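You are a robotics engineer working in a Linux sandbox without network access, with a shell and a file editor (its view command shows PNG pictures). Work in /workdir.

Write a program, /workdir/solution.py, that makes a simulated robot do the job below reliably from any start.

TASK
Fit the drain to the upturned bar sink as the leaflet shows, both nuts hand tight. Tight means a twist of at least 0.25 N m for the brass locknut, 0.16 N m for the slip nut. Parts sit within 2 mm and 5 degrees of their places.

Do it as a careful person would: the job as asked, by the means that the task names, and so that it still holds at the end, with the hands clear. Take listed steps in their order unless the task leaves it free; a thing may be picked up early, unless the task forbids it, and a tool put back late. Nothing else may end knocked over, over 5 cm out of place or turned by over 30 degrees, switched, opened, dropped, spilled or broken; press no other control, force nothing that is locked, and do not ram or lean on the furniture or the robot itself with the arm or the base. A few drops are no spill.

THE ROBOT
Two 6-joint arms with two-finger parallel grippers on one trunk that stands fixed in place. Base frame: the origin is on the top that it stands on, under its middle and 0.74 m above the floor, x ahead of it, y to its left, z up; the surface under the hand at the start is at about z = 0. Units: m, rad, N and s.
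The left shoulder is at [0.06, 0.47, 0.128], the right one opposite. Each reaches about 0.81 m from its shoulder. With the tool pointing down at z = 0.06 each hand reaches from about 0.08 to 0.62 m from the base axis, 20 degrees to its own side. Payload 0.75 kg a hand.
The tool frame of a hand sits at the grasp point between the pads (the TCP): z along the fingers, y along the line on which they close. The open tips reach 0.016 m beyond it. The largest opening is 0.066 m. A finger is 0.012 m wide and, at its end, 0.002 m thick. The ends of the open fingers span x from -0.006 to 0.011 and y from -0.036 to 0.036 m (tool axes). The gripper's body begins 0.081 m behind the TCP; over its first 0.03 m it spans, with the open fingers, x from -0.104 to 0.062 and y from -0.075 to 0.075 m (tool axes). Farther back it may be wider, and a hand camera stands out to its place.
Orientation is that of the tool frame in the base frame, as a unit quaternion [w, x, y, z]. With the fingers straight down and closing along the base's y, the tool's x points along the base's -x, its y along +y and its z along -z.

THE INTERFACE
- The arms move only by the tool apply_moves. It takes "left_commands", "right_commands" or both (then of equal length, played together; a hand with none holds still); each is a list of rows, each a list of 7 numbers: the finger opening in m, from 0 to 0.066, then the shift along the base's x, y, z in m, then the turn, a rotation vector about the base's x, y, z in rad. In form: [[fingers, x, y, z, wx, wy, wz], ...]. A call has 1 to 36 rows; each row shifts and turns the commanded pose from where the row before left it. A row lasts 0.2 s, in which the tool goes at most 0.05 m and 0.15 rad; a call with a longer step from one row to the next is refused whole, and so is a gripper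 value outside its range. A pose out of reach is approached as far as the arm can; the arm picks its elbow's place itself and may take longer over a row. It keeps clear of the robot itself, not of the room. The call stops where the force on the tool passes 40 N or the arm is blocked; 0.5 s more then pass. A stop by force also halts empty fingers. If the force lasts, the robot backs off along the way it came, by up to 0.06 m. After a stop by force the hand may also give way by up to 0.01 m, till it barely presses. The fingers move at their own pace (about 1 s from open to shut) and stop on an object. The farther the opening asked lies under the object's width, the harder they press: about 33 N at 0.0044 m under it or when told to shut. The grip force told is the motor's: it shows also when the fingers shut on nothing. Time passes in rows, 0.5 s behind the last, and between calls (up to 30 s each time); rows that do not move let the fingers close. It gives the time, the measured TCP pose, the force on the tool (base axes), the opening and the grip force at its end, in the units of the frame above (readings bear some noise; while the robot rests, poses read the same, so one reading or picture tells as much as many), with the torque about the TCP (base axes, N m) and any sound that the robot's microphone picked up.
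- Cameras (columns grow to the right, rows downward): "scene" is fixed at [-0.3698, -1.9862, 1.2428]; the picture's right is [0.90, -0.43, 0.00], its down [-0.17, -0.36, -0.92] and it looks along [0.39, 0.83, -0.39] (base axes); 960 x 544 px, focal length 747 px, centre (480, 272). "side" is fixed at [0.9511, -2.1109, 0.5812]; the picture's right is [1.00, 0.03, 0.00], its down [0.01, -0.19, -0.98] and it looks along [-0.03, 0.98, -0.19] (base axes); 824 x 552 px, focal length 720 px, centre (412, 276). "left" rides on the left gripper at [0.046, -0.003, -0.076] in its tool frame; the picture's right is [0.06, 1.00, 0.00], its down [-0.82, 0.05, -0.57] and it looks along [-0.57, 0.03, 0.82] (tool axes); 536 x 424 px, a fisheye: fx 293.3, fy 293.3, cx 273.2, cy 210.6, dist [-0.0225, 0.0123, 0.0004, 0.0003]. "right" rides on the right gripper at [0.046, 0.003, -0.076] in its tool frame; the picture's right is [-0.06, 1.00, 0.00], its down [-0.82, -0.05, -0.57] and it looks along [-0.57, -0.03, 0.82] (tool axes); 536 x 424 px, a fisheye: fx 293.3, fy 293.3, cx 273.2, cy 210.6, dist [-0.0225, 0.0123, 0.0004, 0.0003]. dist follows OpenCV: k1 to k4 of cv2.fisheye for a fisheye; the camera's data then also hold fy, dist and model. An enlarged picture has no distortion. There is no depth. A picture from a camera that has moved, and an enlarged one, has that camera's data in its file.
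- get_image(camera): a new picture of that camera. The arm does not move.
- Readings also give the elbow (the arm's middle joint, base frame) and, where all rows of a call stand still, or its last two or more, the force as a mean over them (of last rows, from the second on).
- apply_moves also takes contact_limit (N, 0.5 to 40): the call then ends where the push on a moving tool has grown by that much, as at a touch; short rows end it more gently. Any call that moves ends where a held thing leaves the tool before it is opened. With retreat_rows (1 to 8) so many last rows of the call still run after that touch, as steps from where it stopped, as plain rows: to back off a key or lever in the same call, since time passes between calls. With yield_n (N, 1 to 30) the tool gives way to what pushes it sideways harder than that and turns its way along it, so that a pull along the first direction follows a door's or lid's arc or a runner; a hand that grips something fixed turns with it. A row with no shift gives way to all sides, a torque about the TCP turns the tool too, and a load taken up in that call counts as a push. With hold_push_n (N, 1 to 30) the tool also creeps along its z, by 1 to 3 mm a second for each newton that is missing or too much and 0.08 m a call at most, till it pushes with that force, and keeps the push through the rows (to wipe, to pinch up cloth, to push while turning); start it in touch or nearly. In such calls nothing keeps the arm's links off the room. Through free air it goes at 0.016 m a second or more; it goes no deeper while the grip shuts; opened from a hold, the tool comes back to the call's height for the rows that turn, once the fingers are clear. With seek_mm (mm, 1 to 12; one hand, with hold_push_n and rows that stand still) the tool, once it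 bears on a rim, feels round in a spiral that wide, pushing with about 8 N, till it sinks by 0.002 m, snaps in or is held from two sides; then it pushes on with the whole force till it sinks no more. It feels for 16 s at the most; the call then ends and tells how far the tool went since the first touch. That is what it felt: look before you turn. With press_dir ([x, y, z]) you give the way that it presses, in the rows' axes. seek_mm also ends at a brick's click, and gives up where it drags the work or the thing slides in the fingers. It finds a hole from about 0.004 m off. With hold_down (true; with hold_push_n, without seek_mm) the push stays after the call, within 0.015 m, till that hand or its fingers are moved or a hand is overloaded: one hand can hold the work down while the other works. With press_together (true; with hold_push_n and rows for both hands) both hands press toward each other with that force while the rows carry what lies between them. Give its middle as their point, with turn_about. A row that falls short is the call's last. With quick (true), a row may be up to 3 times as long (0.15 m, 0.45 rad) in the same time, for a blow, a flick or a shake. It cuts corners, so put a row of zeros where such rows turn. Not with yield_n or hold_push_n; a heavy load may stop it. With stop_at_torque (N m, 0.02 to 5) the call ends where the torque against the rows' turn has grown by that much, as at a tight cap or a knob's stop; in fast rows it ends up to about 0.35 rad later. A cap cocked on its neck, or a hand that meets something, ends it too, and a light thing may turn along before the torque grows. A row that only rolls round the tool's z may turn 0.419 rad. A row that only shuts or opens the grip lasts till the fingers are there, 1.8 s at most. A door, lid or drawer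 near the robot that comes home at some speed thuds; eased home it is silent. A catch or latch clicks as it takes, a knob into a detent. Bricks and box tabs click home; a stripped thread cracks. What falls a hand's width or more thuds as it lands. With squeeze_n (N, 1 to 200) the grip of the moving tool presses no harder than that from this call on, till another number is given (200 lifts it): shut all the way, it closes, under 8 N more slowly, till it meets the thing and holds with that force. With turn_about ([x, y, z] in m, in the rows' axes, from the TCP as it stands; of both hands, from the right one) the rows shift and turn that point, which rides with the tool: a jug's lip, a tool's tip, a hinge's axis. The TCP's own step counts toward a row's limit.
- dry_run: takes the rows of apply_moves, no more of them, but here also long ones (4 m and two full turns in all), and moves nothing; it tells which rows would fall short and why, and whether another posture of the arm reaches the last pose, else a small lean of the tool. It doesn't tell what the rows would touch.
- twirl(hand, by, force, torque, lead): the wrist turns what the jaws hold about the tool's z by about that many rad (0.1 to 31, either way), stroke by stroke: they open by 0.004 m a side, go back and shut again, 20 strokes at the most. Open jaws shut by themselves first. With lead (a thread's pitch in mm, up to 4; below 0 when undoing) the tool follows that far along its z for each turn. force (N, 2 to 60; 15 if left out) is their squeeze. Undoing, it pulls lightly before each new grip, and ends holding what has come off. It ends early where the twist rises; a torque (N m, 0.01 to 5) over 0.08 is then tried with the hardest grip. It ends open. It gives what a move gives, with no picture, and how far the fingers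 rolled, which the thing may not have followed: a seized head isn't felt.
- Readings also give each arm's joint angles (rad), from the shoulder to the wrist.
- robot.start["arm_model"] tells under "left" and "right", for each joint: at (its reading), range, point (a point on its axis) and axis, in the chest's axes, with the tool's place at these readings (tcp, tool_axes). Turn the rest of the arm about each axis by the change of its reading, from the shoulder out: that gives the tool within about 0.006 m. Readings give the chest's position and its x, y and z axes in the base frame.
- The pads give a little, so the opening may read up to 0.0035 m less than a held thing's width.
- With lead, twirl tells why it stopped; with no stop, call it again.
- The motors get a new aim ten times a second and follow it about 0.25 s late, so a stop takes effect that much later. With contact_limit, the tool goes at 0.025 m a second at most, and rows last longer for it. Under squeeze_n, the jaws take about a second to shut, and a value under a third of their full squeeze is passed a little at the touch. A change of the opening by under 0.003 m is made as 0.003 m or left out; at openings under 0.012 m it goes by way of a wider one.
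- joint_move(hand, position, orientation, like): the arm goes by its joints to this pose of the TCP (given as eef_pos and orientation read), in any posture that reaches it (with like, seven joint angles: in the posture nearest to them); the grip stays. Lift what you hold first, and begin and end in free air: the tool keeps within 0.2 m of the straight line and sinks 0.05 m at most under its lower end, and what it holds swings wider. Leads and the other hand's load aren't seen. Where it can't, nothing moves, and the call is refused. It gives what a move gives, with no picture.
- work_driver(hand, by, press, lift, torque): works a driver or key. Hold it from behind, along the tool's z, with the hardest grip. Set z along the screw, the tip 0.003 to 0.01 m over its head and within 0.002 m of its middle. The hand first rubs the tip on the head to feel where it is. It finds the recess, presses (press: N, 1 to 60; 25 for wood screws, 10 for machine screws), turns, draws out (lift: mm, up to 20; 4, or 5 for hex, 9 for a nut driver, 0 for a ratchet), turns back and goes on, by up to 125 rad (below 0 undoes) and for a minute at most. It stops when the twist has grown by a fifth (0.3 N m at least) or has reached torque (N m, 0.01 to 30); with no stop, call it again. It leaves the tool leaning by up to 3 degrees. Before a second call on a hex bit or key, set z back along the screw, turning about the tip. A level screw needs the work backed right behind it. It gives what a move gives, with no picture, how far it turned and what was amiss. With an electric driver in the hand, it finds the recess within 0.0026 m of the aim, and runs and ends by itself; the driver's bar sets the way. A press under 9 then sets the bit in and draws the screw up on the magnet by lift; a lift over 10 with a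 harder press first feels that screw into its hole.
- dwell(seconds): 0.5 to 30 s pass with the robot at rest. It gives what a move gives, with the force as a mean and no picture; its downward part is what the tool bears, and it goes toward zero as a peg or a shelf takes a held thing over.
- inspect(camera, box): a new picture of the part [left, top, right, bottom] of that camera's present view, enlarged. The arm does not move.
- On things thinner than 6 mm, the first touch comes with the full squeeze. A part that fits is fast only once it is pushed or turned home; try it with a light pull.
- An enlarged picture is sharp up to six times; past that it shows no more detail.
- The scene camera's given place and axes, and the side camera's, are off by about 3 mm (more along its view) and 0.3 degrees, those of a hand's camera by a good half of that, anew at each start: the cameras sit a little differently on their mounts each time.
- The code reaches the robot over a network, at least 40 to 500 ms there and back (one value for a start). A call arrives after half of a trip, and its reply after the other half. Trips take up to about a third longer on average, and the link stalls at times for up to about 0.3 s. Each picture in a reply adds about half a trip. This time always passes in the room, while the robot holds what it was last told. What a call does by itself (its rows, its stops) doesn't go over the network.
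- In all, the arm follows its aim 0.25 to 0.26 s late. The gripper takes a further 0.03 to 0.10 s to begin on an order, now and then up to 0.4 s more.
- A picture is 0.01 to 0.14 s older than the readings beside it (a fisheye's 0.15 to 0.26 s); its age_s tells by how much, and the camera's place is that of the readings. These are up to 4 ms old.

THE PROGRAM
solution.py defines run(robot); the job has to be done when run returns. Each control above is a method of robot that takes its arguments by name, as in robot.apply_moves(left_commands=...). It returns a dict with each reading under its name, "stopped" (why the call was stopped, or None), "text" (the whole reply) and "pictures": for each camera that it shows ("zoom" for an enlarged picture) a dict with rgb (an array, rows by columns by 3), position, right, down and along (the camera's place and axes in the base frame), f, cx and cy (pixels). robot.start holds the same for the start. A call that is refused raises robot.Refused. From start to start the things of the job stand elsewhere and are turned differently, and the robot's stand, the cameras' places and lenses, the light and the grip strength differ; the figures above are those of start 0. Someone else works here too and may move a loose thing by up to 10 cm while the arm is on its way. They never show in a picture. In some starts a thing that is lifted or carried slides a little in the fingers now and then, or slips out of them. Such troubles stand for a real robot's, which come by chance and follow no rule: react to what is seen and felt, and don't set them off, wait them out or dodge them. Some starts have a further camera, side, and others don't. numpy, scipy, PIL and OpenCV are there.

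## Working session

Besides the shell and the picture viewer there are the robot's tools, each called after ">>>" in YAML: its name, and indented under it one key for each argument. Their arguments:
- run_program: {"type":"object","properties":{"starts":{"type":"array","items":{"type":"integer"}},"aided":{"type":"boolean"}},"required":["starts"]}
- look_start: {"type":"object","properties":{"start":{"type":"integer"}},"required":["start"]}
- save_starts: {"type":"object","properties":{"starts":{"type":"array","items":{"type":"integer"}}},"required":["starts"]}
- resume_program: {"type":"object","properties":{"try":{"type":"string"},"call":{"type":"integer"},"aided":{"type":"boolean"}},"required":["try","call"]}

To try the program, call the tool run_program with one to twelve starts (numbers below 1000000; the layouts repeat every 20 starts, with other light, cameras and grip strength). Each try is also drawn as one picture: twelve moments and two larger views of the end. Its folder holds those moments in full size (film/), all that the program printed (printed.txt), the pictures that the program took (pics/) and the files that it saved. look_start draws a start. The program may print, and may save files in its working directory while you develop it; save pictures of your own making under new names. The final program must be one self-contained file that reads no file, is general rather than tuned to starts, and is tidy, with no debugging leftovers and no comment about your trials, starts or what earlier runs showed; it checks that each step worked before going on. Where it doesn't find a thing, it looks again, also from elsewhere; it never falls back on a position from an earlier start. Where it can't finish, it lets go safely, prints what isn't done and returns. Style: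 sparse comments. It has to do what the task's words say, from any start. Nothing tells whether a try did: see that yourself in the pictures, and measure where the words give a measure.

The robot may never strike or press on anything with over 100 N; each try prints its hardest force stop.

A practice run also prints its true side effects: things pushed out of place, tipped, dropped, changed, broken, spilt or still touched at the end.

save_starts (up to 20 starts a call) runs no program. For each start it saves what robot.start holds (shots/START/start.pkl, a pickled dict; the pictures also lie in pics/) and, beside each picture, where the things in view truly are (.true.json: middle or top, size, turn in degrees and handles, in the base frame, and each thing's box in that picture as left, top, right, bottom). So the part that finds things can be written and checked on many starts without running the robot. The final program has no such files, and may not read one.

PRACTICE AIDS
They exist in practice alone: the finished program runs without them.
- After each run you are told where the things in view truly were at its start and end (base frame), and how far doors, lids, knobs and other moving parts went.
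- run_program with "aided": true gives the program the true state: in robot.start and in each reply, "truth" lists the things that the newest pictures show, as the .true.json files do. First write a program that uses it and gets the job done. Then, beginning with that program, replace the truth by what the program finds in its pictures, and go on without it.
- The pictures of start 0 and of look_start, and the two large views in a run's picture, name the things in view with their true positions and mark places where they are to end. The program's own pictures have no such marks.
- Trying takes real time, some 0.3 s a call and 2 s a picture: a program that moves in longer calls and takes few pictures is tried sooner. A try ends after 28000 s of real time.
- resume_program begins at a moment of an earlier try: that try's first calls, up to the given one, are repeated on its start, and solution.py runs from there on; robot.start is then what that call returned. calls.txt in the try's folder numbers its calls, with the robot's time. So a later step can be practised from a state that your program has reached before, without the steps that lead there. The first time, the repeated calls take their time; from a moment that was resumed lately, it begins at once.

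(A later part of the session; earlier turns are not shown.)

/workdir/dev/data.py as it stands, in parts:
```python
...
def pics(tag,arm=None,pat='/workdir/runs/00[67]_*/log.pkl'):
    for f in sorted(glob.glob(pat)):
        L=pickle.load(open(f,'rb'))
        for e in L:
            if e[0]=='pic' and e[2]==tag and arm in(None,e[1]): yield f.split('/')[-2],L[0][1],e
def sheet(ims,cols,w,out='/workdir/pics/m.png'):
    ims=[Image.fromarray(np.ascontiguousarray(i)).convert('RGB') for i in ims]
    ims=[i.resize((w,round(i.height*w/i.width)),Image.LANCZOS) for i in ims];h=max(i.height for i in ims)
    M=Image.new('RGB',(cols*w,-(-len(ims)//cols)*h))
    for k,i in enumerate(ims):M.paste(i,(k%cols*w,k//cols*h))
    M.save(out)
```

```bash
cd /workdir && ls && ls dev runs && cat dev/m_arm.py
```

```text
__pycache__
dev
mont.py
pics
runs
shots
solution.py
start0
dev:
a1.py
a2.py
a3.py
a4.py
a5.py
base0.py
build.sh
cam0.py
d_log.py
data.py
e1.py
e2.py
e3.py
lib.py
m_arm.py
m_see.py

runs:
002_start9
003_start9
004_start9
005_start13
005_start9
006_start0
006_start5
007_start1
007_start12
007_start14
007_start17
007_start19
007_start23
007_start7
007_start8
008_start7
008_start8
009_start7
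010_start7
010_start8
import cv2
import numpy as np
from scipy.spatial.transform import Rotation

UP = np.array([0.0, 0.0, 1.0])
OPEN = 0.066


def frame(R, p):
    T = np.eye(4)
    T[:3, :3], T[:3, 3] = R, p
    return T


def turn(v):
    return Rotation.from_rotvec(v).as_matrix()


def turn_of(R):
    return Rotation.from_matrix(R).as_rotvec()


def apply(T, P):
    return np.asarray(P) @ T[:3, :3].T + T[:3, 3]


def inverse(T):
    return frame(T[:3, :3].T, -T[:3, :3].T @ T[:3, 3])


def shifted(T, d):
    return frame(T[:3, :3], T[:3, 3] + d)


def unit(v):
    return v / (np.linalg.norm(v, axis=-1, keepdims=True) + 1e-12)


def angle(a, b):
    return np.arctan2(np.linalg.norm(np.cross(a, b)), a @ b)


def swing(a, b):
    """The shortest turn that takes direction a to direction b."""
    return turn(unit(np.cross(a, b)) * angle(a, b))


def pointing(yaw, lean=0.0):
    """Tool down with its camera looking toward yaw, the fingers leaning that way."""
    return turn(UP * yaw) @ turn([0, -lean, 0]) @ np.diag([-1.0, 1.0, -1.0])


class Failed(Exception):
    pass


class Arm:
    """One arm, driven in joint space so that each joint's friction lag can be cancelled."""

    JOINTS = [0, 1, 3, 4, 5, 6]
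    SLACK = np.array([0.004, 0.033, 0.009, 0.003, 0.003, 0.003])

    def __init__(self, robot, name):
        self.robot, self.name = robot, name
        start = robot.start
        model = start["arm_model"][name]
        chest = frame(np.array(start["chest axes"]).T, start["chest position"])
        self.zero = np.array(model["at"])[self.JOINTS]
        self.limits = np.array(model["range"])[self.JOINTS]
        self.axes = unit(np.array(model["axis"])[self.JOINTS]) @ chest[:3, :3].T
        self.points = apply(chest, np.array(model["point"])[self.JOINTS])
        self.home = chest @ frame(turn(turn_of(np.array(model["tool_axes"]).T)), model["tcp"])
        self.shoulder = self.points[1]
        self.opening = OPEN
        self.read(start)
        self.anchor()

    def read(self, reply):
        w, x, y, z = reply[self.name + "_orientation"]
        pose = frame(Rotation.from_quat([x, y, z, w]).as_matrix(), reply[self.name + "_eef_pos"])
        q = np.array(reply[self.name + "_joint angles"])[self.JOINTS]
        F, J = self.forward(q)
        weight = np.array([8.0, 8, 8, 1, 1, 1])
        e = weight * np.r_[pose[:3, 3] - F[:3, 3], turn_of(pose[:3, :3] @ F[:3, :3].T)]
        J = J * weight[:, None]
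        self.q = q + np.linalg.solve(J.T @ J + np.eye(6), J.T @ e)
        self.pose = self.forward(self.q)[0]
        self.width = reply[self.name + "_gripper_width"]
        self.grip = reply[self.name + "_finger_force"]
        self.force = np.array(reply[self.name + "_force"])
        self.reply = reply

    def anchor(self):
        self.aim = self.q.copy()
        self.slack = self.SLACK / 2

    def forward(self, q):
        T, axes, points = np.eye(4), [], []
        for R, axis, point in zip(turn(self.axes * (q - self.zero)[:, None]), self.axes, self.points):
            axes.append(T[:3, :3] @ axis)
            points.append(apply(T, point))
            T = T @ frame(R, point - R @ point)
        T = T @ self.home
        axes = np.array(axes)
        return T, np.vstack([np.cross(axes, T[:3, 3] - points).T, axes.T])

    def solve(self, T, q):
        q = np.array(q, float)
        for _ in range(25):
            F, J = self.forward(q)
            e = np.r_[T[:3, 3] - F[:3, 3], turn_of(T[:3, :3] @ F[:3, :3].T)]
            if np.abs(e).max() < 1e-5:
                return q, True
            step = np.linalg.solve(J.T @ J + 1e-6 * np.eye(6), J.T @ e)
            q += step * min(1.0, 0.5 / np.abs(step).max())
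        return q, False

    def posture(self, T):
        """Joint angles for a pose, elbow up and wrist unflipped; None where it is out of easy reach."""
        wrist = T[:3, 3] - 0.2 * T[:3, 2] - self.shoulder
        if not 0.2 < np.linalg.norm(wrist) < 0.592:
            return None
        bearing = np.arctan2(wrist[1], wrist[0])
        q = np.array([bearing * np.sign(self.axes[0, 2]), 0.2, 1.4, 0.0, 1.4, 0.0])
        F, J = self.forward(q)
        x = F[:3, :3].T @ swing(T[:3, 2], F[:3, 2]) @ T[:3, 0]
        q[5] = np.arctan2(x[1], x[0]) * np.sign(J[3:, 5] @ F[:3, 2])
        q, ok = self.solve(T, q)
        q[5] = (q[5] + np.pi) % (2 * np.pi) - np.pi
        inside = (q > self.limits[:, 0] + 0.1).all() and (q < self.limits[:, 1] - 0.1).all()
        return q if ok and inside and q[4] > 0.2 and abs(q[3]) < 1.6 else None

    def bearing(self, p):
        return np.arctan2(p[1] - self.shoulder[1], p[0] - self.shoulder[0])

    def follow(self, path, **options):
        """Runs through joint angles, one set a row. Returns why it was stopped, if it was."""
        for first in range(0, len(path), 30):
            q, aim, slack, rows = self.q, self.aim, self.slack, []
            before = self.forward(aim)[0]
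            anchor_q = q
            for goal in path[first:first + 30]:
                moved = goal - anchor_q
                new = np.where(moved > 0.0012, self.SLACK, np.where(moved < -0.0012, 0.0, slack))
                anchor_q = np.where(np.abs(moved) > 0.0012, goal, anchor_q)
                aim, slack, q = aim + goal - q + new - slack, new, goal
                after = self.forward(aim)[0]
                shift, spin = after[:3, 3] - before[:3, 3], turn_of(after[:3, :3] @ before[:3, :3].T)
                parts = int(max(np.linalg.norm(shift) / 0.049, np.linalg.norm(spin) / 0.149)) + 1
                rows += [[self.opening, *(shift / parts), *(spin / parts)]] * parts
                before = after
            start = self.q
            reply = self.rows(rows, **options)
            if reply["stopped"] or "out of reach" in reply["text"]:
                self.anchor()
                return reply["stopped"] or "out of reach"
            moved = self.q - start
            wound = np.clip(self.slack + aim - self.aim - moved, 0.0, self.SLACK)
            self.slack = np.where(np.abs(moved) > 0.003, slack, wound)
            self.aim = aim
        return None

    def rows(self, rows, **options):
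        rows = [[float(v) for v in row] for row in rows]
        self.read(self.robot.apply_moves(**{self.name + "_commands": rows}, **options))
        return self.reply

    def line(self, *goals, step=0.02, **options):
        path, T, q = [], self.pose, self.q
        for goal in goals:
            shift, spin = goal[:3, 3] - T[:3, 3], turn_of(goal[:3, :3] @ T[:3, :3].T)
            count = int(max(np.linalg.norm(shift) / step, np.linalg.norm(spin) / 0.1)) + 1
            for t in np.arange(1, count + 1) / count:
                q, ok = self.solve(frame(turn(spin * t) @ T[:3, :3], T[:3, 3] + shift * t), q)
                if not ok:
                    raise Failed(f"the {self.name} arm cannot reach there")
                path.append(q)
            T = goal
        return self.follow(path, **options)

    def travel(self, goal, floor):
        """To a pose by way of the joints, keeping the tool at or over the given height in between."""
        end = self.posture(goal)
        if end is None:
            raise Failed(f"the {self.name} arm cannot reach there")
        marks = [self.q]
        for T, q in ((self.pose, self.q), (goal, end)):
            marks.append(self.raised(T, q, floor))
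        marks.append(end)
        path = []
        for k, (a, b) in enumerate(zip(marks, marks[1:])):
            A, B = self.forward(a)[0], self.forward(b)[0]
            count = int(max(np.linalg.norm(B[:3, 3] - A[:3, 3]) / 0.025, np.abs(b - a).max() / 0.11) + 0.99)
            for t in np.arange(1, count + 1) / max(count, 1):
                q = a + (b - a) * t
                T = self.forward(q)[0]
                T[:3, 3] = A[:3, 3] + (B[:3, 3] - A[:3, 3]) * t
                straight, ok = self.solve(T, q)
                path.append(straight if ok else q)
        return self.follow(path)

    def raised(self, T, q, floor):
        for z in np.arange(floor, T[2, 3], -0.01):
            higher = self.posture(shifted(T, UP * (z - T[2, 3])))
            if higher is not None:
                return self.solve(shifted(T, UP * (z - T[2, 3])), np.r_[higher[:5], q[5]])[0]
        return q

    def miss(self, goal):
        return np.linalg.norm(goal[:3, 3] - self.pose[:3, 3]) + 0.05 * np.linalg.norm(
            turn_of(goal[:3, :3] @ self.pose[:3, :3].T))

    def settle(self, goal, within=0.0012, tries=4):
        for _ in range(tries):
            if self.miss(goal) < within:
                break
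            self.line(goal)

    def nudge(self, shift, point=(0, 0, 0), rows=2):
        """A small shift of a point that rides with the tool, by elbow and wrist alone: they stick least."""
        J = self.forward(self.q)[1]
        J = J[:3] + np.cross(J[3:].T, self.pose[:3, :3] @ point).T
        step = np.zeros(6)
        step[2:5] = np.linalg.solve(J[:, 2:5], shift)
        self.follow([self.q + step * (k + 1) / rows for k in range(rows)] + [self.q + step])

    def fingers(self, opening, **options):
        self.opening = opening
        self.rows([[opening, 0, 0, 0, 0, 0, 0]], **options)
```

```bash
cd /workdir && cat dev/m_see.py && cat dev/d_log.py dev/lib.py dev/data.py dev/e2.py dev/build.sh
```

```text
class View:
    """A hand camera's picture, placed in that arm's own reading of the base frame."""

    def __init__(self, picture, mount, offset, width):
        axes = np.array([picture["right"], picture["down"], picture["along"]]).T
        self.pose = frame(turn(turn_of(axes)), picture["position"])
        self.tool = self.pose @ inverse(mount)
        self.pose = shifted(self.pose, self.tool[:3, :3] @ offset)
        self.eye = self.pose[:3, 3]
        self.f, self.centre = picture["f"], np.array([picture["cx"], picture["cy"]])
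        self.dist = picture["dist"] if picture.get("model") == "fisheye" else None
        self.rgb, self.width = picture["rgb"], width
        self.size = np.array(self.rgb.shape[1::-1])
        self.log = cv2.GaussianBlur(np.log(self.rgb.astype(np.float32) + 25), (0, 0), 0.7)

    def project(self, P):
        X = (P - self.eye) @ self.pose[:3, :3]
        if self.dist is None:
            gain = 1 / np.maximum(X[..., 2], 1e-3)
        else:
            r = np.hypot(X[..., 0], X[..., 1]) + 1e-12
            t = np.arctan2(r, X[..., 2])
            gain = t * np.polyval([*self.dist[::-1], 1.0], t * t) / r
        return self.centre + self.f * X[..., :2] * gain[..., None]

    def sample(self, uv):
        grid = (uv - 0.5).astype(np.float32)
        return cv2.remap(self.log, grid, None, cv2.INTER_LINEAR, borderMode=cv2.BORDER_REPLICATE)

    def inside(self, uv):
        ok = ((uv > 3) & (uv < self.size - 3)).all(-1)
        return ok if self.dist is None else ok & (np.linalg.norm(uv - self.centre, axis=-1) < 305)

    def on_finger(self, P, margin=0.001):
        """Whether the line of sight through each point meets a finger, taken as a wedge."""
        eye = apply(inverse(self.tool), self.eye)
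        ray = apply(inverse(self.tool), P) - eye
        hit = np.zeros(P.shape[:-1], bool)
        for side in (1, -1):
            enter, leave = np.zeros(hit.shape), np.full(hit.shape, 99.0)
            for *normal, limit in ((0, 0, 1, 0.016), (0, -side, 0, -self.width / 2),
                                   (-1, 0, 0.166, 0.0049), (1, 0, 0.166, 0.011),
                                   (0, side, 0.55, 0.011 + self.width / 2)):
                rate, room = ray @ normal, limit + margin - eye @ normal
                t = room / np.where(np.abs(rate) < 1e-9, 1e-9, rate)
                enter = np.where(rate < 0, np.maximum(enter, t), enter)
                leave = np.where(rate < 0, leave, np.minimum(leave, t))
            hit |= enter < leave
        return hit


def circle(count):
    a = (np.arange(count) + 0.5) * 2 * np.pi / count
    return np.c_[np.cos(a), np.sin(a), 0 * a]


class Lathe:
    """A turned shape, in mm: tubes (inner r, outer r, foot z, top z), and the rims and walls that show as edges.

    tone weighs the log colour channels so that the shape stands out from what lies round it.
    """

    def __init__(self, tubes, rims, walls, tone):
        self.tubes = np.array(tubes, float) / 1000
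        self.rims = np.array(rims, float) / 1000
        self.walls = np.array(walls, float).reshape(-1, 3) / 1000
        self.tone = np.array(tone, float)
        self.radius = self.tubes[:, 1].max()
        self.foot, self.top = self.tubes[:, 2].min(), self.tubes[:, 3].max()

    def hides(self, eye, P, beyond=1.0, grow=0.0):
        ray = (P - eye)[:, None]
        r0, r1, z0, z1 = (self.tubes + grow * np.array([-1, 1, -1, 1])).T
        rise = np.where(np.abs(ray[..., 2]) < 1e-9, 1e-9, ray[..., 2])
        a, b = (z0 - eye[2]) / rise, (z1 - eye[2]) / rise
        enter, leave = np.maximum(np.minimum(a, b), 0), np.minimum(np.maximum(a, b), beyond)
        flat = ray[..., :2]
        nearest = np.clip(-(flat @ eye[:2]) / ((flat * flat).sum(-1) + 1e-12), enter, leave)
        r = [np.linalg.norm(eye[:2] + flat * t[..., None], axis=-1) for t in (enter, leave, nearest)]
        return ((enter < leave) & (np.maximum(r[0], r[1]) > r0) & (r[2] < r1)).any(1)

    def lines(self, eye):
        ring = circle(64)
        P = [ring * r + UP * z for r, z in self.rims]
        tangent = [np.cross(UP, ring)] * len(P)
        for r, z0, z1 in self.walls:
            z = np.linspace(z0, z1, int((z1 - z0) / 0.003) + 3)[1:-1, None]
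            for side in (1, -1):
                a = np.arctan2(eye[1], eye[0]) + side * np.arccos(min(1, r / (np.hypot(*eye[:2]) + 1e-9)))
                P.append(np.array([np.cos(a), np.sin(a), 0]) * r + UP * z)
                tangent.append(np.tile(UP, (len(z), 1)))
        return np.concatenate(P), np.concatenate(tangent)

    def outline(self, eye):
        """Edge points, the way across each edge, and +1 or -1 where that way leaves or enters the shape."""
        P, tangent = self.lines(eye)
        across = unit(np.cross(tangent, P - eye))
        seen = ~self.hides(eye, P, grow=-0.00008)
        ahead, behind = (self.hides(eye, P + across * d, 9.0) for d in (0.0003, -0.0003))
        return P, across, behind * 1.0 - ahead, seen


class Flat:
    """Straight dark edges, each given by its two ends in mm and the way out of the dark."""

    tone = np.array([-0.33, -0.33, -0.33])

    def __init__(self, edges, spacing):
        P, along, out = [], [], []
        for a, b, way in np.array(edges, float) / 1000:
            t = np.linspace(0, 1, int(np.linalg.norm(b - a) / spacing) + 3)[1:-1, None]
            P.append(a + (b - a) * t)
            along.append(np.tile(b - a, (len(t), 1)))
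            out.append(np.tile(way, (len(t), 1)))
        self.P, self.along, self.out = np.concatenate(P), np.concatenate(along), np.concatenate(out)

    def outline(self, eye):
        across = unit(np.cross(self.along, self.P - eye))
        return self.P, across, np.sign((across * self.out).sum(1)), np.ones(len(self.P), bool)


def finger_edges(width):
    edges = []
    for y in (500 * width, -500 * width):
        edges += [((-1.5, y, 16), (7.6, y, 16), (0, 0, 1)), ((-2.4, y, 15), (-8.2, y, -20), (-1, 0, 0)),
                  ((8.4, y, 15), (15.8, y, -8), (1, 0, 0))]
    return Flat(edges, 0.0012)


def pad_edges():
    edges = []
    for s in (1, -1):
        edges += [((-52, s * y, -43), (52, s * y, -43), (0, s * out, 0)) for y, out in ((45, -1), (75, 1))]
        edges += [((54 * x, s * 46, -43), (54 * x, s * 74, -43), (x, 0, 0)) for x in (1, -1)]
    return Flat(edges, 0.003)


PADS = pad_edges()
SHANK = Lathe([(15, 21, -44, -1.5), (16.3, 19.6, -2, 0), (15, 23, -44, -21)],
              [(15, -1.3), (21, -1.5), (23, -21), (23, -44)], [(21, -20, -2), (23, -44, -21)], (0.8, 0, -0.8))
GASKET = Lathe([(24.3, 30, -5, 0)], [(24.3, 0), (30, 0), (24.3, -5), (30, -5)], [], (-0.4, -0.4, -0.2))
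WASHER = Lathe([(24.3, 30, -3, 0)], [(24.3, 0), (30, 0), (24.3, -3), (30, -3)], [], (1, -1, 0))
LOCKNUT = Lathe([(23.3, 27.5, -13, 0), (23.3, 30, -13, -10)],
                [(23.3, 0), (27.5, 0), (23.3, -13), (30, -10), (30, -13)], [], (0.8, 0, -0.8))
SLIP_NUT = Lathe([(21.3, 24, -19, 0), (16.3, 24, -4, 0)], [(16.3, 0), (24, 0), (16.3, -4), (24, -19)], [],
                 (-0.3, 0, 1))
TAILPIECE = Lathe([(15, 16, -100, 0), (15, 19, -100, -98), (13.5, 14.5, -108, -100)],
                  [(15, 0), (16, 0), (19, -98), (19, -100), (16, -98)], [(16, -97, -2)], (0, 0, 0))


def edge_profiles(view, shapes, T, others, reach, fingers):
    """For each visible edge point of the shapes at pose T, the evidence of an edge along the line across it."""
    eye = apply(inverse(T), view.eye)
    found = []
    for shape in shapes:
        P, across, sign, seen = shape.outline(eye)
        for solid in shapes:
            if solid is not shape and isinstance(solid, Lathe):
                seen = seen & ~solid.hides(eye, P, grow=0.0007)
        P, across = apply(T, P), across @ T[:3, :3].T
        for solid, place in others:
            seen = seen & ~solid.hides(apply(inverse(place), view.eye), apply(inverse(place), P), grow=0.0007)
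        seen = seen & view.inside(view.project(P))
        if fingers:
            seen &= ~view.on_finger(P)
        found.append((P[seen], across[seen], sign[seen], np.tile(shape.tone, (seen.sum(), 1))))
    P, across, sign, tone = (np.concatenate(column) for column in zip(*found))
    if len(P) < 20:
        return None
    uv = view.project(P)
    side = view.project(P + 1e-4 * np.cross(across, unit(P - view.eye))) - uv
    side = unit(side)
    normal = np.c_[side[:, 1], -side[:, 0]]
    normal *= np.sign(((view.project(P + 1e-4 * across) - uv) * normal).sum(1))[:, None]
    line = uv[:, None] + np.arange(-reach - 1, reach + 2)[:, None] * normal[:, None]
    colour = sum(view.sample(line + k * side[:, None]) for k in (-1.5, 0, 1.5)) / 3
    change = colour[:, 2:] - colour[:, :-2]
    strength = np.sqrt((change ** 2).mean(-1))
    agrees = -(change * tone[:, None]).sum(-1) * sign[:, None]
    strength *= np.where(agrees > 0, 1.0, np.where(agrees < 0, 0.35, 0.8))
    slope = np.stack([((view.project(P + 1e-5 * np.eye(3)[k]) - uv) * normal).sum(1) / 1e-5 for k in range(3)], 1)
    return strength, np.c_[slope, np.cross(P - T[:3, 3], slope)], (P, uv, normal)


def crests(strength):
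    """Sub-pixel places of the local maxima along each line, and how much each counts, from 0 to 1."""
    a, b, c = strength[:, :-2], strength[:, 1:-1], strength[:, 2:]
    worth = np.where((b >= a) & (b > c), b * b / (b * b + 0.07 ** 2), 0.0)
    place = np.arange(b.shape[1]) - b.shape[1] // 2 + 0.5 * (a - c) / np.minimum(a - 2 * b + c, -1e-9)
    return np.where(worth > 0, place, 99.0), worth


def fit(view, shapes, guess, spread, others=(), fingers=True, search=True):
    """The pose near a guess at which the shapes' edges best meet the picture's, and the share of them that do.

    spread holds how far off the guess may be: three shifts and three turns, in the base axes.
    """
    rng = np.random.default_rng(0)
    spread = np.array(spread, float) + 1e-9
    T, x = guess, np.zeros(6)

    def posed(x):
        return frame(turn(x[3:]) @ guess[:3, :3], guess[:3, 3] + x[:3])

    cover = np.diag(spread ** 2)
    for stage in range(5 if search else 0):
        seen = edge_profiles(view, shapes, T, others, 30, fingers)
        if seen is None:
            return T, 0.0
        strength, J = seen[:2]
        worth, start = crests(strength)[1].astype(np.float32), x
        for _ in range(2):
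            tries = rng.multivariate_normal(np.zeros(6), cover, 700, method="eigh")
            tries[0] = 0
            offsets = (x - start + tries) @ J.T
            blur = float(np.clip(0.3 * offsets.std(0).mean(), 0.8, 4.0))
            table = np.zeros_like(worth)
            for k in range(-int(2.5 * blur), int(2.5 * blur) + 1):
                table = np.maximum(table, np.roll(worth, k, 1) * np.exp(-0.5 * (k / blur) ** 2))
            table[:, [0, -1]] = 0
            index = np.clip(np.rint(offsets).astype(int) + table.shape[1] // 2, 0, table.shape[1] - 1)
            score = table[np.arange(len(J)), index].mean(1) - 0.003 * (((x + tries) / spread) ** 2).sum(1)
            best = tries[np.argsort(-score)[:25]]
            x = x + best[:8].mean(0)
            cover = 0.25 * cover + 0.9 * np.cov(best.T)
        T = posed(x)
    for tolerance in (2.0, 1.3, 0.9, 0.7):
        seen = edge_profiles(view, shapes, T, others, 6, fingers)
        if seen is None:
            return T, 0.0
        strength, J = seen[:2]
        place, worth = crests(strength)
        rows, step = np.arange(len(J)), np.zeros(6)
        for _ in range(4):
            weight = worth / (1 + ((place - (J @ step)[:, None]) / tolerance) ** 2) ** 2
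            pick = weight.argmax(1)
            w = weight[rows, pick]
            H = J.T @ (J * w[:, None]) + np.diag(1 / spread ** 2)
            step = np.linalg.solve(H, J.T @ (w * place[rows, pick]) - x / spread ** 2)
        x = x + step
        T = posed(x)
    return T, float((worth * (np.abs(place - (J @ step)[:, None]) < 1.0)).max(1).mean())


import pickle
np.set_printoptions(precision=4, suppress=True, linewidth=200)
LOG = []
_follow = Arm.follow
def _logged(self, path, **o):
    q0, s0, a0 = self.q.copy(), self.slack.copy(), self.aim.copy()
    r = _follow(self, path, **o)
    if len(path): LOG.append(('follow', self.name, q0, s0, a0, np.array(path), self.q.copy(), self.aim.copy(), self.slack.copy(), self.pose.copy(), self.force.copy(), r))
    return r
Arm.follow = _logged
def save_log():
    pickle.dump(LOG, open('log.pkl', 'wb'))
def truth_of(reply):
    return {t['name'].split()[-1]: t for t in reply.get('truth', [])}
import os,sys,time
for _m in ('m_arm','m_see','m_find','m_job'):
    _f=f'/workdir/dev/{_m}.py'
    if os.path.exists(_f): exec(compile(open(_f).read(),_f,'exec'))
from data import *
np.set_printoptions(precision=2,suppress=True,linewidth=200)
def mount_of(S,h):
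    w,x,y,z=S[h+'_orientation'];p=S['pictures'][h]
    return inverse(frame(Rotation.from_quat([x,y,z,w]).as_matrix(),S[h+'_eef_pos']))@frame(turn(turn_of(np.array([p['right'],p['down'],p['along']]).T)),p['position'])
def draw(view,items,scale=1,fingers=True):
    im=cv2.resize(view.rgb,None,fx=scale,fy=scale,interpolation=cv2.INTER_CUBIC)
    for shapes,T in items:
        r=edge_profiles(view,shapes,T,(),3,fingers)
        if r is None: continue
        for u in r[2][1]: cv2.circle(im,(int((u[0]*scale-.5)*16),int((u[1]*scale-.5)*16)),14,(0,255,255),-1,cv2.LINE_AA,4)
    return im
import pickle,glob,numpy as np
from PIL import Image
def pics(tag,arm=None,pat='/workdir/runs/00[67]_*/log.pkl'):
    for f in sorted(glob.glob(pat)):
        L=pickle.load(open(f,'rb'))
        for e in L:
            if e[0]=='pic' and e[2]==tag and arm in(None,e[1]): yield f.split('/')[-2],L[0][1],e
def sheet(ims,cols,w,out='/workdir/pics/m.png'):
    ims=[Image.fromarray(np.ascontiguousarray(i)).convert('RGB') for i in ims]
    ims=[i.resize((w,round(i.height*w/i.width)),Image.LANCZOS) for i in ims];h=max(i.height for i in ims)
    M=Image.new('RGB',(cols*w,-(-len(ims)//cols)*h))
    for k,i in enumerate(ims):M.paste(i,(k%cols*w,k//cols*h))
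    M.save(out)


def run(robot):
    t = truth_of(robot.start)
    L, R = Arm(robot, 'left'), Arm(robot, 'right')
    LOG.append(('start', robot.start))
    def pic(arm, tag, at=None, rad=0.045):
        r = robot.get_image(camera=arm.name); p = r['pictures'][arm.name]; z = None
        t.update(truth_of(r))
        if at is not None:
            d = np.array(at) - p['position']; x, y, zz = d @ p['right'], d @ p['down'], d @ p['along']
            rr = np.hypot(x, y); k = p['f'] * np.arctan2(rr, zz) / rr
            u, v = p['cx'] + k * x, p['cy'] + k * y; w = p['f'] * rad / np.linalg.norm(d)
            z = robot.inspect(camera=arm.name, box=[int(max(0, u - w)), int(max(0, v - w)), int(u + w), int(v + w)])['pictures']['zoom']
        LOG.append(('pic', arm.name, tag, p, z, arm.pose.copy(), arm.width, dict(t)))
    def go(arm, T, floor=None):
        s = arm.travel(T, floor) if floor else arm.line(T)
        e = [arm.miss(T)]
        for _ in range(3):
            if e[-1] < 0.0012: break
            arm.line(T); e.append(arm.miss(T))
        print(arm.name, (np.array(e) * 1000).round(1), s or '', end='; ')
    p = np.array([0.25, 0.17, 0.29])
    go(L, frame(pointing(L.bearing(p)), p), 0.29); pic(L, 'over')
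    p = np.array([0.22, -0.2, 0.24])
    go(R, frame(pointing(R.bearing(p)), p), 0.29); pic(R, 'over')
    s = np.array(t['sink']['centre']); s[2] = 0.151
    for dz in (0.07, 0.03):
        go(L, frame(pointing(L.bearing(s), 0.1), s + [0, 0, dz])); pic(L, 'sink', s - [0, 0, 0.02], 0.07)
    p = np.array([0.25, 0.42, 0.25])
    go(L, frame(pointing(L.bearing(p)), p), 0.25)
    for n in ['gasket', 'washer', 'nut', 'locknut', 'tailpiece']:
        g = np.array(t[n]['centre']); g[2] = t[n]['foot_top_z'][1]
        yaw = 1.7 if n in ('nut', 'locknut') and g[0] > s[0] + 0.06 else R.bearing(g)
        T = frame(pointing(yaw), g + [0, 0, 0.045])
        if R.posture(T) is None: T = frame(pointing(R.bearing(g), 0.25), g + [0, 0, 0.045])
        go(R, T, 0.16); pic(R, n, g - [0, 0, 0.005])
    save_log()
#!/bin/bash
# build.sh EXP : modules + dev logging + experiment -> solution.py
cd /workdir/dev; cat $(for m in m_arm m_see m_find m_job; do [ -f $m.py ] && echo $m.py; done) d_log.py $1.py > ../solution.py; python3 -m py_compile ../solution.py
```

```bash
cd /workdir/dev && cat > t1.py <<'EOF'
from lib import *
# view the zooms
import sys
tag=sys.argv[1]
ims=[]
for name,S,e in pics(tag):
    _,h,_,full,zoom,pose,width,truth=e
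    ims.append(zoom['rgb'])
    print(name,h,truth[tag])
sheet(ims[:12],4,440)
EOF
python3 t1.py sink
```

```text
006_start0 left {'name': 'upturned bar sink', 'centre': [0.352, 0.04, 0.076], 'size': [0.26, 0.26, 0.151], 'yaw': -90.0, 'tilt': 0, 'foot_top_z': [0.0, 0.151]}
006_start0 left {'name': 'upturned bar sink', 'centre': [0.352, 0.04, 0.076], 'size': [0.26, 0.26, 0.151], 'yaw': -90.0, 'tilt': 0, 'foot_top_z': [0.0, 0.151]}
006_start5 left {'name': 'upturned bar sink', 'centre': [0.202, 0.14, 0.076], 'size': [0.26, 0.26, 0.151], 'yaw': -90.0, 'tilt': 0, 'foot_top_z': [0.0, 0.151]}
006_start5 left {'name': 'upturned bar sink', 'centre': [0.202, 0.14, 0.076], 'size': [0.26, 0.26, 0.151], 'yaw': -90.0, 'tilt': 0, 'foot_top_z': [0.0, 0.151]}
007_start1 left {'name': 'upturned bar sink', 'centre': [0.202, 0.09, 0.076], 'size': [0.26, 0.26, 0.151], 'yaw': -90.0, 'tilt': 0, 'foot_top_z': [0.0, 0.151]}
007_start1 left {'name': 'upturned bar sink', 'centre': [0.202, 0.09, 0.076], 'size': [0.26, 0.26, 0.151], 'yaw': -90.0, 'tilt': 0, 'foot_top_z': [0.0, 0.151]}
007_start12 left {'name': 'upturned bar sink', 'centre': [0.302, 0.14, 0.076], 'size': [0.26, 0.26, 0.151], 'yaw': -90.0, 'tilt': 0, 'foot_top_z': [0.0, 0.151]}
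007_start12 left {'name': 'upturned bar sink', 'centre': [0.302, 0.14, 0.076], 'size': [0.26, 0.26, 0.151], 'yaw': -90.0, 'tilt': 0, 'foot_top_z': [0.0, 0.151]}
007_start14 left {'name': 'upturned bar sink', 'centre': [0.352, 0.14, 0.076], 'size': [0.26, 0.26, 0.151], 'yaw': -90.0, 'tilt': 0, 'foot_top_z': [0.0, 0.151]}
007_start14 left {'name': 'upturned bar sink', 'centre': [0.352, 0.14, 0.076], 'size': [0.26, 0.26, 0.151], 'yaw': -90.0, 'tilt': 0, 'foot_top_z': [0.0, 0.151]}
007_start17 left {'name': 'upturned bar sink', 'centre': [0.352, 0.09, 0.076], 'size': [0.26, 0.26, 0.151], 'yaw': -90.0, 'tilt': 0, 'foot_top_z': [0.0, 0.151]}
007_start17 left {'name': 'upturned bar sink', 'centre': [0.352, 0.09, 0.076], 'size': [0.26, 0.26, 0.151], 'yaw': -90.0, 'tilt': 0, 'foot_top_z': [0.0, 0.151]}
007_start19 left {'name': 'upturned bar sink', 'centre': [0.302, 0.14, 0.076], 'size': [0.26, 0.26, 0.151], 'yaw': -90.0, 'tilt': 0, 'foot_top_z': [0.0, 0.151]}
007_start19 left {'name': 'upturned bar sink', 'centre': [0.302, 0.14, 0.076], 'size': [0.26, 0.26, 0.151], 'yaw': -90.0, 'tilt': 0, 'foot_top_z': [0.0, 0.151]}
007_start23 left {'name': 'upturned bar sink', 'centre': [0.302, 0.14, 0.076], 'size': [0.26, 0.26, 0.151], 'yaw': -90.0, 'tilt': 0, 'foot_top_z': [0.0, 0.151]}
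007_start23 left {'name': 'upturned bar sink', 'centre': [0.302, 0.14, 0.076], 'size': [0.26, 0.26, 0.151], 'yaw': -90.0, 'tilt': 0, 'foot_top_z': [0.0, 0.151]}
007_start7 left {'name': 'upturned bar sink', 'centre': [0.302, 0.14, 0.076], 'size': [0.26, 0.26, 0.151], 'yaw': -90.0, 'tilt': 0, 'foot_top_z': [0.0, 0.151]}
007_start7 left {'name': 'upturned bar sink', 'centre': [0.302, 0.14, 0.076], 'size': [0.26, 0.26, 0.151], 'yaw': -90.0, 'tilt': 0, 'foot_top_z': [0.0, 0.151]}
007_start8 left {'name': 'upturned bar sink', 'centre': [0.252, 0.09, 0.076], 'size': [0.26, 0.26, 0.151], 'yaw': -90.0, 'tilt': 0, 'foot_top_z': [0.0, 0.151]}
007_start8 left {'name': 'upturned bar sink', 'centre': [0.252, 0.09, 0.076], 'size': [0.26, 0.26, 0.151], 'yaw': -90.0, 'tilt': 0, 'foot_top_z': [0.0, 0.151]}
```

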